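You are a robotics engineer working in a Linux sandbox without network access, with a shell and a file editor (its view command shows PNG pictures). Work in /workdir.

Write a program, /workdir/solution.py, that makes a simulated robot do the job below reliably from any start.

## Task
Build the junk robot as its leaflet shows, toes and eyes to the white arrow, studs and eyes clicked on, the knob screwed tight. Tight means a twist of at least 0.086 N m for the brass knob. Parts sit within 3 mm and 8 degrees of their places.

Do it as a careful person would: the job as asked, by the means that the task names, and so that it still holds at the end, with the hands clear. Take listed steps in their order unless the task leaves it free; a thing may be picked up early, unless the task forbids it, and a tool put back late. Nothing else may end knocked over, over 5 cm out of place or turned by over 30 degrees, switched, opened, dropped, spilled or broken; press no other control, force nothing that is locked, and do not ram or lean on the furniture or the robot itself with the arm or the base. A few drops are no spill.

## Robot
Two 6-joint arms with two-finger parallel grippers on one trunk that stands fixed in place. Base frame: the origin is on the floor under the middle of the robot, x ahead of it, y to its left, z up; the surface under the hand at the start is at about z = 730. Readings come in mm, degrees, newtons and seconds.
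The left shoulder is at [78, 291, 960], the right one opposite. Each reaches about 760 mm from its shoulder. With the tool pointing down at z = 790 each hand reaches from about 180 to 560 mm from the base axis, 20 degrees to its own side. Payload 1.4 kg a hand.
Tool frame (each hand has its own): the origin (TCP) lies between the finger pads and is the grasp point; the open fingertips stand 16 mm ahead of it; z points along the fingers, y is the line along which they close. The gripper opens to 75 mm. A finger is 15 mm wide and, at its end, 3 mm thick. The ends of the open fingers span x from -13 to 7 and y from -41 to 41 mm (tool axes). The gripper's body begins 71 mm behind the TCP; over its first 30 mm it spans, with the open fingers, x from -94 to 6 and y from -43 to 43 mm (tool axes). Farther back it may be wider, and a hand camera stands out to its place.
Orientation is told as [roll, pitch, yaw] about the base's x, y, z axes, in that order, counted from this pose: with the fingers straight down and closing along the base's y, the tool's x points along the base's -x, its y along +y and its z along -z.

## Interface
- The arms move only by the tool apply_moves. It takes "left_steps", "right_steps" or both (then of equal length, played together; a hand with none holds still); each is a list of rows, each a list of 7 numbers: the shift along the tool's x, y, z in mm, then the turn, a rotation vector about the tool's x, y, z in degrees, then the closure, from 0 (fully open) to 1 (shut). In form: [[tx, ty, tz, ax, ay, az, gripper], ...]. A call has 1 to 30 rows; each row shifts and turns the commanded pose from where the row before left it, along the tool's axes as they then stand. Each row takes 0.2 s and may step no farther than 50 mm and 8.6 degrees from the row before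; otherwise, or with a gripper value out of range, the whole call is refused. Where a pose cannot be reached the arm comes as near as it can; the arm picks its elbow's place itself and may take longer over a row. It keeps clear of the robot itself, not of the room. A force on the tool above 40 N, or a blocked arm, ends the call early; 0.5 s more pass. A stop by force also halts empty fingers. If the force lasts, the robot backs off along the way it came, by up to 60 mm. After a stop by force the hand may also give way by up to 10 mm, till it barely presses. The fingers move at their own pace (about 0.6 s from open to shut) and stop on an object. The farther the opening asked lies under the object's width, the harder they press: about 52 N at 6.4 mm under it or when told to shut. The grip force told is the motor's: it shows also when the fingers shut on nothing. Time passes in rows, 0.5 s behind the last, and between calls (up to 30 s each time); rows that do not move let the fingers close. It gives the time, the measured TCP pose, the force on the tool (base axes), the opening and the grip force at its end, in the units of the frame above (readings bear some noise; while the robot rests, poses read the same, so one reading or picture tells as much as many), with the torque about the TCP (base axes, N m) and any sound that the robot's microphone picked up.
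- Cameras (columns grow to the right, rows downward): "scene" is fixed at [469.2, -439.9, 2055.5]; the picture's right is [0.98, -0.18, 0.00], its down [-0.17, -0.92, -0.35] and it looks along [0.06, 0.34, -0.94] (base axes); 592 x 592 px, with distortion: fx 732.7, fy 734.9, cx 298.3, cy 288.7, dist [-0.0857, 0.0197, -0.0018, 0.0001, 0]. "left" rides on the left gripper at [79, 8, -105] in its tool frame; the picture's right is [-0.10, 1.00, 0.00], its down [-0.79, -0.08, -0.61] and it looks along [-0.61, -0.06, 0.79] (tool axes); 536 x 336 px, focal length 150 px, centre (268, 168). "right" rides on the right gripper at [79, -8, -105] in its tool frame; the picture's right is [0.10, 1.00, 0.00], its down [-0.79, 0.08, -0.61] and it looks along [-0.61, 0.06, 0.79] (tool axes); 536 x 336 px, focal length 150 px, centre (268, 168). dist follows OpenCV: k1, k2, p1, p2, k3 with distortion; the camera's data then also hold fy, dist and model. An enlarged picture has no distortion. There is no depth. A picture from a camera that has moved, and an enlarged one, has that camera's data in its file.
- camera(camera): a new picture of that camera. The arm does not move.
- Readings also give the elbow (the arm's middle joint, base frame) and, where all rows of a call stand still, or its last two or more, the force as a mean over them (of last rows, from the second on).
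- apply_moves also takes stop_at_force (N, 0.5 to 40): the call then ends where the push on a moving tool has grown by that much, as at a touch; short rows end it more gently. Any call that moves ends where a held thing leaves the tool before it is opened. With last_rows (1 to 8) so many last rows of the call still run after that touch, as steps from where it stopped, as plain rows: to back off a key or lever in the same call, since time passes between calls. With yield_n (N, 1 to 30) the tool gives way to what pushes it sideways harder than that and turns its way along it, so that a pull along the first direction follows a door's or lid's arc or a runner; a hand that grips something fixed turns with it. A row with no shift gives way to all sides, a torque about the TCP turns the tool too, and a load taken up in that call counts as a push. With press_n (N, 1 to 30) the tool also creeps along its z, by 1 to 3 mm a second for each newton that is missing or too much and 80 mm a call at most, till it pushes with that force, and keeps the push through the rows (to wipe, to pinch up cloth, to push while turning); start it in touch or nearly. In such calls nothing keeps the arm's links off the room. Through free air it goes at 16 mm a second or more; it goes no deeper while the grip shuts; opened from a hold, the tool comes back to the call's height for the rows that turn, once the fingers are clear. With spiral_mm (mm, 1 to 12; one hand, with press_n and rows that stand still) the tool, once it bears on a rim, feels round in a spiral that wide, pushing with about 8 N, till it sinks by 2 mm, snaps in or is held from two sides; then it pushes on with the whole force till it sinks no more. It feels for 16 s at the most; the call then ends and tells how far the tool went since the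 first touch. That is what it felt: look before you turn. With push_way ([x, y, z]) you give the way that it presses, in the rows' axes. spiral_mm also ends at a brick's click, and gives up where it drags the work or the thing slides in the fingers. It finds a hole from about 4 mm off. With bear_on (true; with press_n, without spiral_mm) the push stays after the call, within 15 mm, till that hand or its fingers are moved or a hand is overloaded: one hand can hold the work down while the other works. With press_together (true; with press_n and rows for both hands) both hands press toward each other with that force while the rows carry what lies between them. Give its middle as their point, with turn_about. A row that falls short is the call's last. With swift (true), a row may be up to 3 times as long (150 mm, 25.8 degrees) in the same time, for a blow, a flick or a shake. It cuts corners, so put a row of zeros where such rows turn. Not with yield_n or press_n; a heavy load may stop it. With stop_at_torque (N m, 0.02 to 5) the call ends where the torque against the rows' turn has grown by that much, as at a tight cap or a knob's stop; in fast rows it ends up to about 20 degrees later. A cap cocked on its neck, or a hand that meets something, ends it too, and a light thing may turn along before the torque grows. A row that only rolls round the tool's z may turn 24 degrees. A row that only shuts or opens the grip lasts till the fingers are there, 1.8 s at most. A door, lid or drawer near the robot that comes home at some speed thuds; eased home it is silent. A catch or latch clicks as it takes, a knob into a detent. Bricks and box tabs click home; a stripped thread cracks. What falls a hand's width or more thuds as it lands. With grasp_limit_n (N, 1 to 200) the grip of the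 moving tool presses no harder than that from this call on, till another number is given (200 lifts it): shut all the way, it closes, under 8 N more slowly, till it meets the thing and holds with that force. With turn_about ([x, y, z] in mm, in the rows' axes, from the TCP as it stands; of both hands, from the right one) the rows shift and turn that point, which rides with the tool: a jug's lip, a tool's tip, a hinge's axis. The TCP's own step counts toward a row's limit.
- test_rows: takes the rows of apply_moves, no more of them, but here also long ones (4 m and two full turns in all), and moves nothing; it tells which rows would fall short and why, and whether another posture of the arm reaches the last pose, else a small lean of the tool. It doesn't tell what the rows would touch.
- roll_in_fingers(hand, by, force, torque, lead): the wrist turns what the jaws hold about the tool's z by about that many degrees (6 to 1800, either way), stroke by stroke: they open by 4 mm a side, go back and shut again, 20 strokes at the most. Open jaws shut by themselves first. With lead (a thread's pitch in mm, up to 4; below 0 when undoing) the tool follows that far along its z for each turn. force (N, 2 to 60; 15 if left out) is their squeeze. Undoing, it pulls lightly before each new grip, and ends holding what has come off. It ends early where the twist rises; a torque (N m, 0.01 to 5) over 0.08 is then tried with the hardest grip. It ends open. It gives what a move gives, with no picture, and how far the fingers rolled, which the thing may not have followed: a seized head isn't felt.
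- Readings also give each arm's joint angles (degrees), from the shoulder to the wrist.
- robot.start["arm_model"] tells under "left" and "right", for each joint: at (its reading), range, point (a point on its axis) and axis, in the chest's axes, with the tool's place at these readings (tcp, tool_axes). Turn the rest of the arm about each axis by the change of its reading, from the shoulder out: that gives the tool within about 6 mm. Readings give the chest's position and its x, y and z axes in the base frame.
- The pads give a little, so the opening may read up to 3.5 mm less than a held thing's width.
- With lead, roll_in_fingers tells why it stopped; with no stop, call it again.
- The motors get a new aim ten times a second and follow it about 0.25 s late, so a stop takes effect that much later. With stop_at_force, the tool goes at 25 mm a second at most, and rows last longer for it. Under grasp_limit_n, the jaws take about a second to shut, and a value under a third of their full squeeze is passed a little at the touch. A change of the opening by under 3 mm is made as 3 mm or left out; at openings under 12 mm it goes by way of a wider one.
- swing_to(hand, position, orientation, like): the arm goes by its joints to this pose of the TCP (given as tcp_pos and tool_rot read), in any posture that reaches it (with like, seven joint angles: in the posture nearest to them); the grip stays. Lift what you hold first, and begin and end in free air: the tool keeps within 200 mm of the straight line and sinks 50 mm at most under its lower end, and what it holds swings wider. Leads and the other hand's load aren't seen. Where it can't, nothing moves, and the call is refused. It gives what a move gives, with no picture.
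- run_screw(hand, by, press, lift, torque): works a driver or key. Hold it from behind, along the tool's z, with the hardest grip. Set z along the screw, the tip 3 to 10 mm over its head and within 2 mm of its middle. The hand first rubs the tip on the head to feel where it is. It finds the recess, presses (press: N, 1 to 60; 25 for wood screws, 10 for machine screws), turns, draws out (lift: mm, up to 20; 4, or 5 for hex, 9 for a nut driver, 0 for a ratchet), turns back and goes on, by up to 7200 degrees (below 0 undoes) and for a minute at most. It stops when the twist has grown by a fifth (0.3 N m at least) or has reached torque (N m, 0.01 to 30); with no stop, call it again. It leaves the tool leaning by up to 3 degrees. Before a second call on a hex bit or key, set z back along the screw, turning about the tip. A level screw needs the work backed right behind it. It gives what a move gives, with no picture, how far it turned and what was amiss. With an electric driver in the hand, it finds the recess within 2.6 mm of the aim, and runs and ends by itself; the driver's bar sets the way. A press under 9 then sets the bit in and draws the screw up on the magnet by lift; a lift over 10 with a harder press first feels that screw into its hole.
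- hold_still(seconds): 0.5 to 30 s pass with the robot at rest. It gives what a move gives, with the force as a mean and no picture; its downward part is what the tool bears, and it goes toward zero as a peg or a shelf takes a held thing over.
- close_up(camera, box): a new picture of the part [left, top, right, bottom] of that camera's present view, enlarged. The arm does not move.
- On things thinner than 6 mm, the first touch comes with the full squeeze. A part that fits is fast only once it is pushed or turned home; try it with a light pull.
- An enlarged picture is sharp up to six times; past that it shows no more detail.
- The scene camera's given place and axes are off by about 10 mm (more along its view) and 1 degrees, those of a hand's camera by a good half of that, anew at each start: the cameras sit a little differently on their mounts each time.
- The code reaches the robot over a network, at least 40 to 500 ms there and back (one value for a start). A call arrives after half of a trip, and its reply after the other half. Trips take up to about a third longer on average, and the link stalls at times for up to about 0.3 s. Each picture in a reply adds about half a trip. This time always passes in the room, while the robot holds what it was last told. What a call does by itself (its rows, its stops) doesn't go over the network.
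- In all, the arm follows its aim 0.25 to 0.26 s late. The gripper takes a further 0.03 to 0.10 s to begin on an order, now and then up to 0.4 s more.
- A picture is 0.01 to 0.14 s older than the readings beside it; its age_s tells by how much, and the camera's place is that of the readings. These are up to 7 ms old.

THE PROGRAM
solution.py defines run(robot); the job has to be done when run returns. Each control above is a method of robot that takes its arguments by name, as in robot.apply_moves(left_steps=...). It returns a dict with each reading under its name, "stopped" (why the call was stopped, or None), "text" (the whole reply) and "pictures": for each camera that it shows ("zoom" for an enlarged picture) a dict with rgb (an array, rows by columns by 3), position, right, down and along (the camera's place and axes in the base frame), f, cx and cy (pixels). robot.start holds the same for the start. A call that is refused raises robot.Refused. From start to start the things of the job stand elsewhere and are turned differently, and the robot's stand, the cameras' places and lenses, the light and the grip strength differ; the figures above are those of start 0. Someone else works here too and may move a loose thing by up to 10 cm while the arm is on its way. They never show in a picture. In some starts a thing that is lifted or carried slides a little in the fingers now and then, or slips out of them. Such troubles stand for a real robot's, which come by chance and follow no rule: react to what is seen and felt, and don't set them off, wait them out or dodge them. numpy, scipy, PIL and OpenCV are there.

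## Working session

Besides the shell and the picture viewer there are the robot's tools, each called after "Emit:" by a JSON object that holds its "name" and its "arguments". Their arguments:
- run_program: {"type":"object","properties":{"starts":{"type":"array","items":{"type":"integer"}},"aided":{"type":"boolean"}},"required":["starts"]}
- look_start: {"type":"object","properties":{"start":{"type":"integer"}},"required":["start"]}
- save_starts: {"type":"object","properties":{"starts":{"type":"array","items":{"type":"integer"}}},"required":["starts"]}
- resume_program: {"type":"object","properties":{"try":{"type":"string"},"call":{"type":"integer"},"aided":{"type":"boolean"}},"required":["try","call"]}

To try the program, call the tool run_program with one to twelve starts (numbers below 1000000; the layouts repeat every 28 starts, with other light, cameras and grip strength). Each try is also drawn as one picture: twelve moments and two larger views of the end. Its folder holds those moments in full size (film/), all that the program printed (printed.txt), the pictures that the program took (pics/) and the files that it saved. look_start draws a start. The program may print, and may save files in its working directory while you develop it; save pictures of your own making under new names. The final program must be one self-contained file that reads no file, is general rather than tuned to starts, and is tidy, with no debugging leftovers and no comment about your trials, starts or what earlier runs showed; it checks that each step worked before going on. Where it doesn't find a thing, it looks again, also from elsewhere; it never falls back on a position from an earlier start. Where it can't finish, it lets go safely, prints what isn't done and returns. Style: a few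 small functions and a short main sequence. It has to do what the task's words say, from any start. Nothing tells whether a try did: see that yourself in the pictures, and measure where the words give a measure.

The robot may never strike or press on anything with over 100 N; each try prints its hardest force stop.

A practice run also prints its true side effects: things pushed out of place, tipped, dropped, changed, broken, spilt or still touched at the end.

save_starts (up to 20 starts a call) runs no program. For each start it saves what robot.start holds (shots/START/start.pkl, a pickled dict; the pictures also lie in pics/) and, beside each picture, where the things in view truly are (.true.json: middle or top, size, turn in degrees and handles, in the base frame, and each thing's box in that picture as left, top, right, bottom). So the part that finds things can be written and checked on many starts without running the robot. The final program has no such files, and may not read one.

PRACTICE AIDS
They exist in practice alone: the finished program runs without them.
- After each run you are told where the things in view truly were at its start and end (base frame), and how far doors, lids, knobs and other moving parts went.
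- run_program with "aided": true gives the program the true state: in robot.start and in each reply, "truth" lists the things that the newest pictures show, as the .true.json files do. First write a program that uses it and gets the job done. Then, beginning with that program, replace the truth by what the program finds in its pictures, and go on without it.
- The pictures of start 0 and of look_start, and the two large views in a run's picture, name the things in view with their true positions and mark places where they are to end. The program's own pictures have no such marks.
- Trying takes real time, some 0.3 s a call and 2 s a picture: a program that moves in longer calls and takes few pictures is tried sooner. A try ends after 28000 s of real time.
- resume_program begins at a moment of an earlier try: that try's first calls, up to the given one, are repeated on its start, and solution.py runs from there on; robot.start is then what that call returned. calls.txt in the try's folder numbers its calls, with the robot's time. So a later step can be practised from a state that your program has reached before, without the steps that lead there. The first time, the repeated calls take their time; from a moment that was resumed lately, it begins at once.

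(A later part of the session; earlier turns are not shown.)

```bash
cd /workdir/dev; cat src/7_cell.py src/8_find.py
```

```text
# ---------------------------------------------------------------- the workplace

OPEN = 16.0
FIRM, LIGHT = 200, 8


class Part(Body):
    """One of the things of the job; it is sure once the pictures leave no doubt about how it lies."""

    def __init__(self, kind):
        super().__init__(kind, None)
        self.regrips, self.sure = 0, False


class Cell:
    """The robot and what it knows of the things around it."""

    def __init__(self, robot):
        self.scene, self.arms = Camera(robot, "scene"), []
        self.parts = [Part(k) for k in (STAND, SHOE, SHOE, REEL, REEL, CHINA, CHINA, TIN, STUD, STUD, COG, LIMB, LIMB,
                                        COLLAR, HEAD, EYEBALL, EYEBALL, DOME, BLUE, KNOB)]
        self.stand, self.tin, self.head = (next(p for p in self.parts if p.shape is k) for k in (STAND, TIN, HEAD))
        self.arms += [Arm(robot, side, self.arms) for side in ("left", "right")]
        self.board, self.fixed, self.phantoms = None, [Body(TRUNK, np.eye(4))], []

    def other(self, arm):
        return self.arms[arm is self.arms[0]]

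    def resting(self, *but):
        return [p for p in self.parts if p.T is not None and p not in but and all(p is not a.held for a in self.arms)]

    def built(self, *but):
        return [p for p in self.resting(*but) if p.rides(self.stand)]

    def loose(self, *kinds):
        return [p for p in self.resting(self.stand) if not p.carrier and p.shape in (kinds or [p.shape])]

    def screens(self):
        """All that may hide something from a camera."""
        bodies = [p for p in self.parts if p.T is not None] + [self.board, self.fixed[0]]
        for arm in self.arms:
            for body in arm.whole(laden=False):
                body.attach(arm.camera)
                bodies.append(body)
        return bodies


def way_is_free(arm, a, b, obstacles, slack):
    """Whether the straight way between two postures keeps clear; near its ends, slack will do."""
    length = abs(b - a) @ [450, 400, 350, 240, 170, 130]
    for t in RANDOM.permutation(np.linspace(0, 1, int(length / 40) + 3)[1:-1]):
        wanted = min(14, slack[0] + t * length / 15, slack[1] + (1 - t) * length / 15)
        if clearance(arm.bodies(a + t * (b - a)), obstacles) < wanted:
            return False
    return True


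def escape(arm, q, obstacles):
    """Postures on a straight way from q out into the open."""
    T, gap = arm.tool(q), clearance(arm.bodies(q), obstacles, OPEN)
    back, trials = -T[:3, 2], [(2 * gap - 5, [q])]
    along = (T @ arm.hold)[:3, 2] if arm.held else T[:3, 0] * np.sign(T[2, 0])
    for way in unit(np.array([back, Z, back + Z, back * [1, 1, 0.1], along, along + back])) if gap < OPEN else ():
        path, gaps = [q], [gap]
        while gaps[-1] < OPEN and len(path) < 14 and gaps[-1] > min(gap - 2, 1):
            ahead = arm.solve(shift(way * 10 * len(path)) @ T)
            if leeway(ahead) < -DEG:
                break
            path.append(ahead)
            gaps.append(clearance(arm.bodies(ahead), obstacles, OPEN))
            trials.append((min(gaps[1:]) + gaps[-1] - 0.3 * len(path) - 5 * max(0, min(gap, 6) - min(gaps)), list(path)))
    return max(trials, key=lambda t: t[0])[1]


def step_aside(arm, q, attempt):
    """A posture near q: at first one straight above it, later also one drawn in or shifted at random."""
    choice = RANDOM.integers(3) * (attempt > 7)
    if choice == 1:
        drawn_in = np.r_[q[0], RANDOM.uniform([-60, -10, 0], [0, 40, 60]) * DEG, q[4:] * RANDOM.uniform(0.5, 1)]
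        return q + RANDOM.uniform(0.1, 1) * (drawn_in - q)
    way = RANDOM.normal(0, 45, 3) if choice else Z * RANDOM.uniform(20, min(50 + 25 * attempt, 240))
    return arm.solve(shift(way) @ arm.tool(q))


def route(arm, start, goal, obstacles):
    """Joint waypoints from one posture to another around the obstacles, or None. Ways grow from both ends until they meet."""
    def branch(path):
        return path, clearance(arm.bodies(path[-1]), obstacles) - 2

    def joins(a, b):
        return way_is_free(arm, a[0][-1], b[0][-1], obstacles, (a[1], b[1]))

    trees = [branch([start])], [branch([goal])]
    if joins(trees[0][0], trees[1][0]):
        return [goal]
    for attempt in range(500):
        own, other = trees[attempt % 2], trees[1 - attempt % 2]
        parent = own[RANDOM.integers(len(own)) * (attempt > 20)]
        new = branch(parent[0] + [step_aside(arm, parent[0][-1], attempt)])
        if leeway(new[0][-1]) > 0 and new[1] >= min(12, parent[1]) and joins(parent, new):
            own.append(new)
            for partner in other[:1] + other[1:][-2:]:
                if joins(new, partner):
                    return (new[0] + partner[0][::-1])[::1 - attempt % 2 * 2][1:]
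    return None


def travel(cell, arm, goal, ask=True):
    """Take an arm to a posture; if asked, the other arm makes room where it has to."""
    if goal is arm.q:
        return
    other, way = cell.other(arm), None
    obstacles = cell.fixed + cell.resting() + other.whole()
    if clearance(arm.bodies(goal), other.whole()) > 5:
        out, home = escape(arm, arm.q, obstacles), escape(arm, goal, obstacles)[::-1]
        way = route(arm, out[-1], home[0], obstacles)
    if way is None and ask:
        park(cell, other, ask=False)
        return travel(cell, arm, goal, ask=False)
    if way is None:
        raise Trouble(f"no free way for the {arm.side} arm")
    arm.bias = arm.bias * np.exp(-(norm(goal - arm.q) / 0.5) ** 2)
    for leg, pace in ((out[1:], 10), (way, 25 if arm.held else 33), (home[1:], 10)):
        if leg:
            arm.glide(leg, pace)


def park(cell, arm, ask=True):
    """Fold an arm away to its side, out of the scene camera's view of the board."""
    for swing in range(75, 0, -15):
        goal = np.array([swing * arm.sign, -25, 25, 70, 0, 0]) * DEG
        if clearance(arm.bodies(goal), cell.fixed) > 10:
            break
    if abs(goal - arm.q).max() > 3 * DEG:
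        travel(cell, arm, goal, ask)


def aiming(arm, target, distance, bearing, lean, dip=0.0):
    """The posture whose camera looks at a target from a distance, the tool leaning toward a bearing."""
    R = rot(Z * bearing) @ rot(-Y * lean) @ DOWN
    sight = R @ rot(Y * dip) @ arm.mount[:3, 2]
    return arm.solve(pose(R, target - distance * sight - R @ arm.mount[:3, 3]))


def measure_mount(arm):
    """Find where a hand's camera truly sits, from its pictures of the fingers."""
    lens, shots = Body(None, arm.mount), []
    lens.gain = arm.camera.gain
    for opening in (25, 70):
        arm.grip(opening)
        view = arm.camera.view(apply(arm.T, [0, 0, 4]), 36)
        view.camera = lens
        shots.append((view, fingers(np.eye(4), arm.gap)))
    results = []
    for _ in range(5):
        lens.T = arm.mount
        for (view, pair), doubt, reaches in zip(shots, (6, 2), ((70, 20, 8, 3), (20, 8, 4, 3))):
            score = fit([view], pair, {lens: doubt * spread(1, 0.09)}, [Body(HAND, shift(Z * 8))], reaches).min()
        results.append((score, lens.T))
    score, arm.mount = max(results, key=lambda r: r[0])
    arm.refresh()
    return score


def learn_errors(arm):
    """Fit the arm's error model to the places where its camera was found."""
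    scale = np.r_[25, 25, 3, [3 * DEG] * 6, np.array([0.01, 2, 3, 6, 6, 0.01]) * DEG, spread(1, 0.4)]

    def misses(x):
        return np.array([twist(arm.links(q, x * scale)[-1] @ arm.mount, T) / spread(1, 0.23) for q, T in arm.sightings])

    x = arm.errors / scale
    for _ in range(4):
        now = misses(x)
        trust = 1 / np.sqrt(1 + (norm(now) / max(2 * np.median(norm(now)), 3)) ** 4)[:, None]
        J = np.array([((misses(x + 1e-3 * e) - now) * trust).ravel() / 1e-3 for e in np.eye(len(x))])
        x = x - np.linalg.solve(J @ J.T + np.eye(len(x)), J @ (now * trust).ravel() + x)
    arm.errors, arm.bias = x * scale, np.zeros(6)
    arm.refresh()


def calibrate(cell, arm):
    """Look at the board from many sides and learn how the arm's readings are off."""
    marks, wanted = [cell.board] + cell.resting(), 12
    for attempt in range(2000):
        known = len(arm.sightings)
        target = apply(cell.board.T, RANDOM.uniform([-130, -80, 0], [130, 80, 0]))
        bearing = heading(target - arm.shoulder) + (known > 1) * RANDOM.uniform(0.2, 1.3) * (-1) ** (known // 3)
        q = aiming(arm, target, RANDOM.uniform(220, 420), bearing, RANDOM.uniform(-15, 25 + 40 * (known > 2)) * DEG,
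                   RANDOM.uniform(15, 35) * DEG)
        berth = 70 if known < 3 else 35
        if leeway(q) < 2 * DEG or clearance(arm.bodies(q), cell.fixed + cell.resting(), berth) < berth:
            continue
        travel(cell, arm, q)
        view, start, results = arm.camera.view(target, 170), arm.camera.T, []
        if known < 2:
            balance(cell, view)
        doubt = 16 if known == 0 else 6 if known < 4 else 3
        for _ in range(4):
            arm.camera.T = start
            reach = int(view.f * doubt / 60) + 7
            scores = fit([view], marks, {arm.camera: doubt * spread(1, 0.17)}, cell.screens(), (reach, reach // 3, 4, 3))
            results.append((np.sort(scores)[-6:].mean(), arm.camera.T))
            if results[-1][0] > 0.6:
                break
        score, found = max(results, key=lambda r: r[0])
        log(arm.side, "sight", len(results), score, twist(start, found))
        if score > 0.5:
            arm.sightings.append((arm.q, found))
            learn_errors(arm)
            cell.fixed[0].T = about(arm.shoulder, Z * arm.errors[3] / 2) @ shift(arm.errors[:3])
        if len(arm.sightings) == wanted:
            log(arm.errors[:3], arm.errors[3:15] / DEG, arm.errors[15:18], arm.errors[18:] / DEG)
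            return
    raise Trouble(f"the {arm.side} camera does not find the board")


def log(*a):
    print(*[np.round(x, 2) if isinstance(x, (float, np.ndarray)) else x for x in a], flush=True)
# ---------------------------------------------------------------- finding things

def ground(cell, points):
    """Height of the board or the table under each point."""
    on_board = (abs(apply(inv(cell.board.T), points)[..., :2]) < BOARD.pieces[0].half[:2]).all(-1)
    return cell.board.T[2, 3] - 12 * ~on_board


def ray(view, pixels):
    u = (pixels - view.middle) / view.f
    return np.concatenate([u, np.ones_like(u[..., :1])], -1) @ view.camera.T[:3, :3].T


def settle(cell, body, eye):
    """Slide a body along the line of sight until it lies on what is under it."""
    sight = (body.centre - eye) / (body.centre - eye)[2]
    for _ in range(3):
        points = apply(body.T, np.vstack([body.shape.cloud, body.shape.corners]))
        body.T = shift(sight * (ground(cell, points) - points[:, 2]).max()) @ body.T


def paint(view, bodies, canvas, values=None, corner=0, scale=1):
    """Draw the bodies' pieces on a canvas from far to near."""
    pieces = [(apply(b.T, p.corners), p.colour) for b in bodies for p in b.shape.pieces]
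    depths = [apply(inv(view.camera.T), corners)[:, 2].min() for corners, _ in pieces]
    for n in np.argsort(depths)[::-1]:
        if depths[n] > 5:
            hull = cv2.convexHull(np.rint((view.pixels(pieces[n][0]) - corner) * scale * 8).astype(np.int32))
            cv2.fillConvexPoly(canvas, hull, values[pieces[n][1]] if values else 1, shift=3)
    return canvas


def ways_to_lie(cell, kind, place):
    """Orientations that a part may have at a place: resting on a face, or leaning over the board's edge."""
    out = abs(apply(inv(cell.board.T), place)[:2]) - BOARD.pieces[0].half[:2]
    outward = cell.board.T[:3, out.argmax()] * np.sign(apply(inv(cell.board.T), place)[out.argmax()])
    leans = [a for a in (11, 28, 45, 60) if abs(out.max()) < kind.radius * (1 + (kind is LIMB)) and a * kind.radius < 1150]
    for lean, rest in [(0, r) for r in kind.rests] + [(a, r) for a in leans for r in kind.rests if abs(r[2, 2]) > 0.99 or a < 15]:
        count = 1 if kind.plain and abs(rest[2, 2]) > 0.99 else int(np.clip(kind.radius * 1.3, 18, 60))
        yield lean, [rot(np.cross(Z, outward) * lean * DEG) @ rot(Z * 2 * np.pi * n / count) @ rest for n in range(count)]


def best_guesses(cell, view, maps, kind, frame):
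    """For each way to lie, the pose in which a kind of part covers the colours in a frame of the picture best."""
    eye, sight = view.camera.T[:3, 3], ray(view, frame[:2] + frame[2:] / 2)
    place = eye + sight * (cell.board.T[2, 3] + min(kind.centre[2], 30) - eye[2]) / sight[2]
    density = view.f / apply(inv(view.camera.T), place)[2]
    scale = min(1, (10 + 0.45 * kind.radius) / kind.radius / density)
    half = int(1.2 * kind.radius * density * scale) + 4
    reach = half + int(0.4 * half + (frame[2:].max() / 3 + 35 * density * (kind.radius > 40)) * scale)
    corner = view.pixels(place) - reach / scale
    names = sorted({p.colour for p in kind.pieces} - {"any"})
    crops = [cv2.warpAffine(maps[n], np.c_[2 * np.eye(2), -corner] * scale, (2 * reach, 2 * reach)) for n in names]
    values, guesses = {n: k + 1 for k, n in enumerate(names + ["any"])}, []
    for lean, turns in ways_to_lie(cell, kind, place):
        trials = []
        for R in turns:
            body = Body(kind, pose(R, place - R @ kind.centre))
            stamp = paint(view, [body], np.zeros((2 * half, 2 * half), np.uint8), values,
                          view.pixels(place) - half / scale, scale)
            masks = [np.float32(stamp == values[n]) for n in names]
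            masks = [m / np.sqrt(m.sum() + 9) / sum(np.sqrt(k.sum()) for k in masks) for m in masks]
            rim = np.float32((cv2.dilate(stamp, np.ones((5, 5))) > 0) & (stamp == 0))
            masks[names.index(kind.pieces[0].colour)] -= 0.8 * rim / rim.sum()
            match = sum(cv2.matchTemplate(c, np.float32(m), cv2.TM_CCORR) for c, m in zip(crops, masks))
            _, score, _, at = cv2.minMaxLoc(match)
            body.T = shift(eye + ray(view, corner + np.add(at, half) / scale) * view.f / density - place) @ body.T
            trials.append((score, lean, body))
        trials.sort(key=lambda t: -t[0])
        opposite = [t for t in trials if np.trace(t[2].T[:3, :3].T @ trials[0][2].T[:3, :3]) < 0]
        guesses += trials[:1] + opposite[:1]
    top = max(g[0] for g in guesses)
    return sorted([g for g in guesses if g[0] > max(0.3, top - 0.15)], key=lambda g: g[1] / 500 - g[0])[:6]


def colour_maps(cell, view, kinds, screens):
    """For each colour of these kinds, where the picture (at half size) shows it, apart from known things."""
    sight = ray(view, np.dstack(np.meshgrid(*[np.arange(0, n, 8) for n in view.size])))
    eye = view.camera.T[:3, 3]
    below = apply(inv(cell.board.T), eye + sight * (cell.board.T[2, 3] - eye[2]) / np.minimum(sight[..., 2:], -0.01))
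    known = paint(view, [b for b in screens if b is not cell.board], np.zeros(view.size[::-1], np.uint8))
    free = cv2.dilate(known, np.ones((3, 3)))[::2, ::2] == 0
    table = (abs(below[..., :2]) < [420, 230 + 120 * (TIN in kinds)]).all(-1)
    free &= table.repeat(4, 0).repeat(4, 1)[:free.shape[0], :free.shape[1]]
    tint = tints(view.smooth[::2, ::2] * view.camera.gain)
    return {name: np.float32(likeness(tint, COLOURS[name]) * free) for name in {p.colour for k in kinds for p in k.pieces}}


def credit(views, body, screens, edge_score):
    """How believable a fitted pose is; most parts lie as they are meant to."""
    up = abs(body.T[2, 2]) if body.shape.ends_alike else body.T[2, 2]
    return edge_score * np.sqrt(colour_match(views, body, screens)) - 0.03 * (up < 0.999) - 0.03 * (up < 0.75)


def proposals(cell, view, kinds, screens):
    """Scored poses for parts of these kinds in one picture."""
    maps, found = colour_maps(cell, view, kinds, screens), []
    for kind in kinds:
        mask = sum(maps[piece.colour] for piece in kind.pieces[:1 + (kind is REEL)]) > 0.5
        mask = cv2.morphologyEx(np.uint8(mask), cv2.MORPH_OPEN, np.ones((2, 2)))
        for blob in cv2.connectedComponentsWithStats(cv2.dilate(mask, np.ones((2, 2))))[2][1:] * [2, 2, 2, 2, 4]:
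            depth = (cell.board.T[2, 3] - view.camera.T[2, 3]) / ray(view, blob[:2] + blob[2:4] / 2)[2]
            if not 0.6 * kind.pieces[0].radius < np.sqrt(blob[4]) * depth / view.f < 3 * kind.radius:
                continue
            for _, lean, body in best_guesses(cell, view, maps, kind, blob[:4]):
                tilt = 0.12 if lean or 0.1 < abs(body.T[2, 2]) < 0.99 else 1e-4
                for reaches in ((int(3 * view.f / depth) + 4, 4), (3, 3)):
                    settle(cell, body, view.camera.T[:3, 3])
                    score = fit([view], [body], {body: [1.5, 1.5, 0.01, tilt, tilt, 0.1]}, screens, reaches)[0]
                found.append((credit([view], body, screens, score), body))
    return found


def overlap(a, b):
    return any(p.distance(apply(inv(b.T) @ a.T, [q.centre for q in a.shape.pieces])).min() < 1
               for p in b.shape.pieces) or clearance([a], [b]) < -3


def recognise(cell, view):
    """Give a pose to each part that has none and that shows in a picture."""
    for large in (True, False):
        kinds = [k for k in dict.fromkeys(p.shape for p in cell.parts if p.T is None) if (k.radius > 30) == large]
        for score, body in sorted(proposals(cell, view, kinds, cell.screens()) if kinds else [], key=lambda f: -f[0]):
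            lost = [p for p in cell.parts if p.T is None and p.shape is body.shape]
            taken = cell.resting() + [p for p in cell.phantoms if p.shape is body.shape]
            if lost and score > 0.3 and not any(overlap(body, p) for p in taken):
                lost[0].T, lost[0].sure = body.T, score > 0.5 and body.T[2, 2] > 0.9999 and not on_edge(cell, body)
                log("found", body.shape.name, score, body.centre, np.arccos(body.T[2, 2].clip(-1, 1)) / DEG, lost[0].sure)


def on_edge(cell, body):
    return np.ptp(ground(cell, apply(body.T, body.shape.corners))) > 0


def notice_changes(cell, view):
    """Forget the poses of those loose parts that a picture does not show where they were."""
    for part in cell.loose():
        size = part.shape.radius * view.f / norm(part.centre - view.camera.T[:3, 3])
        if size < 8 or not view.inside(view.pixels(part.centre), size):
            continue
        body, screens = Body(part.shape, part.T), [b for b in cell.screens() if b is not part]
        if (len(surface(view, body, screens)[1]) > 0.5 * len(surface(view, body, [])[1]) + 5
                and colour_match([view], body, screens) < 0.2
                and fit([view], [body], {body: spread(1, 1)}, screens, (5, 3))[0] < 0.3):
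            log("gone", part.shape.name, part.centre)
            part.T = None


def survey(cell):
    """One sharp picture of the board and its surroundings, joined from enlarged ones."""
    camera = cell.scene
    spots = camera.pixels(apply(cell.board.T, [[x, y, z] for x in range(-380, 400, 20) for y in range(-220, 240, 20)
                                               for z in (0, 100 * (abs(x) < 260 and abs(y) < 170))]))
    spots = spots[((spots > 0) & (spots < camera.size)).all(1)]
    side = max(camera.data["f"] * 250 / norm(cell.board.centre - camera.T[:3, 3]), camera.size[0] / 6.2)
    tiles = [camera.zoom(spots.min(0) + (n + 0.5) * side, side * 0.53) for n in np.unique((spots - spots.min(0)) // side, axis=0)]
    f = min(t.f for t in tiles)
    middle = np.max([t.middle * f / t.f for t in tiles], 0)
    size = (middle + np.max([(t.size - t.middle) * f / t.f for t in tiles], 0)).astype(int)
    rgb = np.zeros((*size[::-1], 3), np.uint8)
    for t in tiles:
        warp = np.c_[np.eye(2) * f / t.f, middle - t.middle * f / t.f]
        cv2.warpAffine(t.rgb, warp, size, rgb, cv2.INTER_LINEAR, cv2.BORDER_TRANSPARENT)
    return View({"rgb": rgb, "f": f, "cx": middle[0] + 0.5, "cy": middle[1] + 0.5}, camera)


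def find_board(cell):
    """The board's pose, roughly: where a grey rectangle of its size lies on the green table."""
    view, step = View(cell.scene.data, cell.scene), 6
    places = np.dstack(np.meshgrid(np.arange(50, 900, step), np.arange(-450, 550, step), BOARD_LEVEL))
    red, blue, light = tints(view.colours(cell.scene.pixels(places)))
    green, lit = -(red + blue) / 2, (light > -0.7) & view.inside(cell.scene.pixels(places))
    grey = np.float32(np.sign(np.percentile(green[lit], 90) - 0.065 - green) * lit)
    trials = []
    for turn in np.arange(-90, 90, 2) * DEG:
        offsets = np.dstack(np.meshgrid(*[np.arange(-60, 61) * step] * 2)) @ rot(Z * turn)[:2, :2]
        outside = (abs(offsets) - BOARD.pieces[0].half[:2]).max(2)
        _, score, _, at = cv2.minMaxLoc(cv2.filter2D(grey, -1, np.select([abs(outside + 20) < 20, abs(outside - 20) < 20], [1.0, -1.0])))
        trials.append((score, pose(rot(Z * turn), places[at[1], at[0]])))
    T = max(trials, key=lambda t: t[0])[1]
    T = T if T[:3, 1] @ T[:3, 3] > 0 else T @ pose(rot(Z * np.pi))
    cell.board = Body(BOARD, T)
    cell.fixed += [cell.board, Body(TABLE, T), Body(SURROUNDS, T)]


def balance(cell, view):
    """Set a camera's gain so that the board looks middle grey."""
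    view.camera.gain *= 128 / np.median(surface(view, cell.board, cell.screens())[0], 0)


def align_scene(cell):
    """Correct the scene camera's pose on the board's edges, then find the parts."""
    whole, start, trials = cell.scene.view(cell.board.centre, 360), cell.scene.T, []
    for _ in range(4):
        cell.scene.T = start
        score = fit([whole], [cell.board], {cell.scene: [7, 7, 15, .012, .012, .015]}, cell.screens(), (40, 12, 4, 3))
        trials.append((score[0], cell.scene.T))
    cell.scene.T = max(trials, key=lambda t: t[0])[1]
    view = survey(cell)
    log("board", fit([view], [cell.board], {cell.scene: [5, 5, 8, .004, .004, .002]}, cell.screens(), (6, 4, 3)))
    balance(cell, view)
    recognise(cell, view)
```

```bash
cd /workdir/dev; cat src/9a_plan.py
```

```text
# ---------------------------------------------------------------- choosing grips

class Seat:
    """Where a part belongs: on which host, at what pose there, and how far its peg stands out from that."""

    def __init__(self, kind, host, place, peg, R=EYE):
        self.kind, self.host, self.local, self.peg, self.part = kind, host, pose(R, place), peg, None
        self.level = R[2, 2] < 0.5
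        self.turns = [(pose(rot(Z * spin * DEG)) @ about(kind.centre, Y * flip), 0 if kind.plain else abs(spin) / 140)
                      for spin in range(-kind.swing, kind.swing + 1, 15) for flip in (0, np.pi)[:1 + kind.ends_alike]]

    def at(self, out=0.0):
        """The part's pose when it is so far out along the peg."""
        return self.host.T @ self.local @ shift(Z * out)


class Grip:
    """One way for an arm to take a part: the tool's pose in the part's frame, and the width there."""

    def __init__(self, arm, local, width):
        self.arm, self.local, self.width = arm, local, width


def strain(q):
    """How unwelcome a posture is."""
    spare = leeway(q)
    return np.where(spare < 0, np.inf, np.exp(-abs(spare) / (6 * DEG)) + 0.15 * q[..., 4] ** 2 + 0.045 * q[..., 5] ** 2)


def tool_on(point, bearing, lean):
    """The tool's pose, in a part's frame, for taking it at a point."""
    R = rot(Z * (bearing + 90) * DEG) @ rot(-Y * lean * DEG) @ DOWN
    return pose(R, point - R @ [3 * -R[2, 0] - 0.5, 0, 11 if point[2] < 15 else 6])


@cache
def catalogue(kind):
    """All grips on a kind of part: tool poses, widths, and a number shared by those that differ only by its symmetry."""
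    def closes_freely(T):
        return clearance(fingers(T, width + 1) + [Body(HAND, T)], part, 1) > 0 and clearance(fingers(T, width + 8), part, 3) > 2.2

    entries, part = [], [Body(kind, np.eye(4))]
    for point, width, bearings in kind.grips:
        for bearing in [0] if bearings is ALL_ROUND else np.r_[bearings, np.add(bearings, 180)]:
            for lean in np.arange(-180, 180, 7.5):
                tool = next(filter(closes_freely, (shift(Z * up) @ tool_on(point, bearing, lean) for up in np.arange(0, 4, 0.7))), None)
                spins = () if tool is None else np.arange(0, 360, 15) * DEG if bearings is ALL_ROUND else [0]
                entries += [(pose(rot(Z * spin)) @ tool, width, len(entries) + n * (not kind.plain))
                            for n, spin in enumerate(spins)]
    return [np.array(column) for column in zip(*entries)]


class Chances:
    """What each grip of the catalogue costs each arm on a part that lies at T, leaving aside what is around it."""

    def __init__(self, cell, kind, T):
        self.arms, self.T, (self.tools, self.widths, _) = cell.arms, T, catalogue(kind)
        upward = T[2] @ self.tools
        i = np.flatnonzero((abs(upward[:, 1]) < 0.55) & (upward[:, 2] < -0.45))
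        tools, spans = T @ self.tools[i], np.ones((len(i), 1, 3))
        spans[:, 0, 1] = self.widths[i] / 2 + 7
        tips = box((-7, 6), (-1, 1), (16,)) * spans @ tools[:, :3, :3].swapaxes(1, 2) + tools[:, None, :3, 3]
        self.lifts, self.costs = np.zeros(len(upward)), np.full((2, len(upward)), np.inf, np.float32)
        self.lifts[i] = lifts = (ground(cell, tips) + 1.8 - tips[..., 2]).max(1, initial=0)
        tools[:, 2, 3] += lifts
        for costs, arm in zip(self.costs, cell.arms):
            costs[i] = (0.7 * strain(arm.solve(tools)) + 0.3 * strain(arm.solve(shift(Z * 25) @ tools))
                        + 1.2 * (1 + tools[:, 2, 2]) + abs(tools[:, 2, 1]) + np.where(lifts < 5, 0.1 * lifts, np.inf))
        self.costs = (self.costs + 0.3 * (self.widths != self.widths[0])).ravel()

    def grip(self, n):
        side, n = divmod(n, len(self.tools))
        return Grip(self.arms[side], shift(self.T[2, :3] * self.lifts[n]) @ self.tools[n], self.widths[n])

    def ranked(self):
        return [(self.costs[n], self.grip(n)) for n in np.argsort(self.costs)[:np.isfinite(self.costs).sum()]]


def room(cell, grip, T, part, spare):
    """The clearance of an arm that has a part at T between its fingers, with spare mm of opening."""
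    bodies = grip.arm.bodies(grip.arm.solve(T @ grip.local), grip.width + spare, False)
    return clearance(bodies, cell.fixed + cell.resting(part), 9)


def crowding(cell, grip, T, part):
    """How unwelcome a grip is for what lies around it."""
    gaps = []
    for height in (0, 8, 25):
        gaps.append(room(cell, grip, shift(Z * height) @ T, part, 12))
        if gaps[-1] < len(gaps):
            return np.inf
    return 0.15 * (9 - gaps[1])


def seat_costs(arm, tools, seat):
    """What it costs an arm to seat a part with each of its turns and each of these grips, leaving aside what is around."""
    turns, extra = map(np.array, zip(*seat.turns))
    tip, tools = seat.at(seat.peg + 12), turns[:, None] @ tools
    askew = np.arcsin(unit(tip[:3, 3] - arm.shoulder) @ tip[:3, 2])
    strains = strain(arm.solve(tip @ tools.reshape(-1, 4, 4))).reshape(tools.shape[:2])
    return strains + 2 * (1 + tools[..., 2, 2]) ** 2 + 2 * askew ** 2 + extra[:, None] + norm(tools[..., :2, 3]) ** 2 / 1000


def mountings(cell, grip, part, seat):
    """The cheapest way to seat a part held so: cost, the part's turn on the seat, and how far out it is let go."""
    best, costs = (np.inf, None, None), seat_costs(grip.arm, grip.local, seat)[:, 0]
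    fall = np.clip(seat.peg - 20, 0, 40)
    for n in np.argsort(costs):
        if costs[n] >= min(best[0], 5):
            break
        turn, reached = seat.turns[n][0], np.inf
        for out in np.linspace(seat.peg + 12, 0, int(seat.peg / 15) + 3):
            T = seat.at(out) @ turn
            if leeway(grip.arm.solve(T @ grip.local)) < 0 or room(cell, grip, T, part, 6) < (3 if out and fall else 0.5):
                break
            reached = out
        if reached <= fall and costs[n] + reached / 30 < best[0]:
            best = costs[n] + reached / 30, turn, reached
    return best


def free_places(cell, part, count):
    """Poses in which a part could be laid on the board, clear of the others."""
    kind, places, others = part.shape, [], cell.resting(part)
    for _ in range(count * 10):
        R = rot(Z * RANDOM.uniform(0, 2 * np.pi)) @ rot(Y * np.pi * RANDOM.integers(1 + kind.ends_alike))
        if part.T[2, 2] < 0.5 and not kind.ends_alike:
            R = R @ kind.rests[RANDOM.integers(len(kind.rests))]
        spot = apply(cell.board.T, [*RANDOM.uniform(-1, 1, 2) * (BOARD.pieces[0].half[:2] - min(kind.radius, 45) - 8), 0])
        T = pose(R, spot - R @ kind.centre * [1, 1, 0] - Z * (kind.corners @ R[2]).min())
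        if len(places) < count and norm((spot - cell.stand.centre)[:2]) > 110 and clearance([Body(kind, T)], others) > 14:
            places.append(T)
    return places


def cheapest_chain(steps, finish):
    """The cheapest (place, grip) pairs that lead from place 0 to a finish: take, lay down, take, and so on."""
    levels = [finish]
    for _ in range(3 * (len(steps) > 1)):
        levels.append((steps[1:] + (steps[1:] + levels[-1]).min(1)[:, None]).min(0) + 0.8)
    hops = np.argmin([(steps[0] + level).min() for level in levels])
    chain = [(0, np.argmin(steps[0] + levels[hops]))]
    for level in levels[:hops][::-1]:
        place = 1 + np.argmin(steps[1:, chain[-1][1]] + (steps[1:] + level).min(1))
        chain += [(place, chain[-1][1]), (place, np.argmin(steps[place] + level))]
    return chain


def way_to_seat(cell, part, seat, places):
    """The cost of bringing a part to its seat, the first grip, and where that lays it down (None: on the seat)."""
    chances, (tools, _, sorts) = [Chances(cell, part.shape, T) for T in [part.T] + places], catalogue(part.shape)
    steps, sorts = np.float32([c.costs for c in chances]), np.r_[sorts, sorts + len(sorts)]
    finish = np.float32([seat_costs(arm, tools, seat).min(0) for arm in cell.arms]).ravel()
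    best, checked = (9.0, None, None), set()

    def cost():
        return sum(steps[pair] for pair in chain) + 0.4 * (len(chain) - 1) + finish[last]

    for attempt in range(400):
        chain = cheapest_chain(steps, finish)
        last = chain[-1][1]
        if cost() > best[0] - 0.1 - 0.005 * attempt:
            break
        for place, n in set(chain) - checked:
            extra = crowding(cell, chances[place].grip(n), chances[place].T, part)
            steps[place, n] += extra
            steps[place] += min(extra, 0.1) * (place > 0)
        if sorts[last] not in checked:
            finish[sorts == sorts[last]] = mountings(cell, chances[chain[-1][0]].grip(last), part, seat)[0]
        checked |= {*chain, sorts[last]}
        if cost() < best[0]:
            best = cost(), chances[0].grip(chain[0][1]), chances[chain[1][0]].T if len(chain) > 1 else None
    return best


def next_move(cell, seat):
    """Which part to take, by which grip (None: it has to be dragged), and where to lay it for a new grip."""
    loose = [part for part in cell.loose(seat.kind) if part.sure]
    if not loose:
        raise Trouble(f"no {seat.kind.name} is in sight")
    moves = [(*way_to_seat(cell, part, seat, []), part) for part in loose]
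    if min(move[0] - move[3].regrips for move in moves) > 2.2:
        moves += [(*way_to_seat(cell, part, seat, free_places(cell, part, 250)), part) for part in loose]
    cost, grip, T, part = min(moves, key=lambda move: move[0])
    log("  plan", cost)
    return part, grip, T


def way_aside(cell, part, holds):
    """The best of these grips (with their costs) for laying a part down in easy reach, and where."""
    places = np.array(free_places(cell, part, 250))
    far = sum(norm(places[:, :3, 3] - arm.shoulder) for arm in cell.arms) / 250 + 2 * (1 - abs(places[:, 2, 2]))
    far += angle(places[:, :3, 0], cell.stand.T[:3, 0]) * (part.shape is HEAD)
    far += 9 * (norm(places[:, :3, 3] - part.T[:3, 3]) < 80) * (not part.carrier)
    costs = np.array([cost + far + strain(grip.arm.solve(places @ grip.local)) for cost, grip in holds])
    for n in np.argsort(costs, axis=None)[:min(np.isfinite(costs).sum(), 300)]:
        grip, T = holds[n // len(places)][1], places[n % len(places)]
        if crowding(cell, grip, T, part) < 0.5:
            return grip, T
    raise Trouble(f"no free place for the {part.shape.name}")


def free_grips(cell, part, most):
    """Some grips, with their costs, that take a part where it lies."""
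    found = []
    for cost, grip in Chances(cell, part.shape, part.T).ranked():
        cost += crowding(cell, grip, part.T, part) if len(found) < most else np.inf
        found += [(cost, grip)] * int(cost < np.inf)
    return found


def best_drag(cell, part):
    """An arm and two tool poses between which a fingertip, set on a part, draws it to a better place; or None."""
    skin, corners, trials = apply(part.T, part.shape.skin[:, :3]), box((-6.5, 5.5), (-2.5, 2.5), (16,)), []
    for point in apply(part.T, [handle[0] for handle in part.shape.grips]):
        top = np.r_[point[:2], skin[norm((skin - point)[:, :2]) < 6, 2].max()]
        for arm in cell.arms * 600:
            bearing, (aside, way, roll) = heading(top - arm.shoulder), RANDOM.uniform(-1, 1, 3)
            lean = np.interp(norm((top - arm.shoulder)[:2]), [400, 740], [0, 64]) + RANDOM.uniform(-10, 10)
            R = rot(Z * (bearing + 0.3 * aside)) @ rot(-Y * lean * DEG) @ DOWN @ rot(Z * 1.3 * roll)
            start = pose(R, top - R @ corners[np.argmin(corners @ R[2])])
            pull = rot(Z * (bearing + 1.2 * way)) @ -X * RANDOM.uniform(25, 90)
            far = min(norm((top + pull - a.shoulder)[:2]) for a in cell.arms)
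            climbs = ground(cell, top + pull * 1.2) > max(ground(cell, top), top[2] - 10)
            cost = max(far - 630, 0) / 25 + norm(pull) / 100 + strain(arm.solve(start)) + strain(arm.solve(shift(pull) @ start))
            trials += [(cost, arm, start, pull)] * int(cost < np.inf and not climbs)
    for _, arm, start, pull in sorted(trials, key=lambda t: t[0])[:400]:
        if all(clearance(arm.bodies(arm.solve(shift(step) @ start), 0.1), cell.fixed + cell.resting(part), 3) >= 3
               and clearance([Body(part.shape, shift(step) @ part.T)], cell.resting(part), 1) > -3
               for step in np.linspace(0 * pull, pull, 5)):
            return arm, start, shift(pull) @ start
    return None


def best_turn(cell, seat):
    """By how much to turn the stand so that an arm works well at a seat."""
    stand, start, best = cell.stand, cell.stand.T, (np.inf, 0)
    tools, widths, sorts = catalogue(seat.kind)
    usual = [n for n in np.unique(sorts, return_index=True)[1] if tools[n, 2, 2] < -0.65 and widths[n] == widths[0]]
    grips = [Grip(arm, tools[n], widths[n]) for arm in cell.arms for n in usual]
    for turn in sorted(np.arange(-180, 180, 10) * DEG, key=abs):
        bother = 0.7 * (turn != 0) + 0.25 * abs(turn)
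        if bother + 0.3 < best[0]:
            stand.T = start @ pose(rot(Z * turn))
            order = np.argsort(np.concatenate([seat_costs(arm, tools[usual], seat).min(0) for arm in cell.arms]))
            costs = sorted(min(mountings(cell, grips[n], None, seat)[0], 3) for n in order[:2 + len(grips) // 12])
            best = min(best, (bother + 0.7 * costs[0] + 0.3 * costs[len(costs) // 2], turn))
    stand.T = start
    log("  best turn", best[0], best[1] / DEG)
    return best[1]


def free_turn(cell, grip, part, wanted):
    """How much of a wanted turn about its own axis a grip can give a part."""
    start, reached = part.T, 0
    for turn in np.linspace(0, wanted, int(abs(wanted) / (8 * DEG)) + 2):
        part.T = start @ pose(rot(Z * turn))
        if leeway(grip.arm.solve(part.T @ grip.local)) < 3 * DEG or room(cell, grip, part.T, part, 14) < 2.5:
            break
        reached = turn
    part.T = start
    return reached


def turning_grip(cell, part, wanted):
    """The grip that turns a part most of the wanted way, and how far that is."""
    trials = [(cost + 3 * abs(wanted - turn), grip, turn) for cost, grip in Chances(cell, part.shape, part.T).ranked()
              if (turn := free_turn(cell, grip, part, wanted))]
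    if not trials:
        raise Trouble(f"no grip turns the {part.shape.name}")
    return min(trials, key=lambda t: t[0])[1:]


def viewpoint(cell, arm, point, across, screens, work=()):
    """The worth of the best posture for seeing a point, square to a direction (None: from above), and that posture."""
    spots, obstacles = point + 7 * np.vstack([EYE, -EYE[:2], 0 * X]), [*cell.fixed, *cell.resting(), *work]
    best = -np.inf, None
    for n in range(1500):
        if n > 300 and best[1] is not None:
            break
        bearing = heading(point - arm.shoulder) + RANDOM.uniform(-1.2, 1.2)
        aside = rot(Z * bearing) @ Y * RANDOM.uniform(-90, 90)
        q = aiming(arm, point + aside, RANDOM.uniform(150, 300), bearing, RANDOM.uniform(-10, 95) * DEG,
                   RANDOM.uniform(5, 35) * DEG) if n else arm.q
        camera = arm.tool(q) @ arm.mount
        if leeway(q) < 0 or min(arm.tool(q)[2, 3], camera[2, 3]) < BOARD_LEVEL + 65:
            continue
        sight = point - camera[:3, 3]
        worth = min(-unit(sight)[2] if across is None else np.sin(angle(sight, across)), 0.85) - norm(sight) / 400 - (0.2 + 0.15 * strain(q)) * (n > 0)
        if worth + 1 > best[0] and angle(sight, camera[:3, 2]) < 40 * DEG:
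            worth += visible(camera[:3, 3], spots, screens + arm.bodies(q)).mean()
            if worth > best[0] and clearance(arm.bodies(q), obstacles, 20) >= 20:
                best = worth, q
    return best


def watch(cell, arm, worker, postures, point):
    """Bring an arm's camera to where it sees a point that the other arm works at, from another side."""
    own = point - (worker.tool(postures[0]) @ worker.mount)[:3, 3]
    work = [b for q in postures for b in worker.bodies(q)]
    q = viewpoint(cell, arm, point, own, cell.resting() + worker.bodies(postures[0], laden=False), work)[1]
    if q is None:
        raise Trouble("no place from which to watch")
    travel(cell, arm, q)
```

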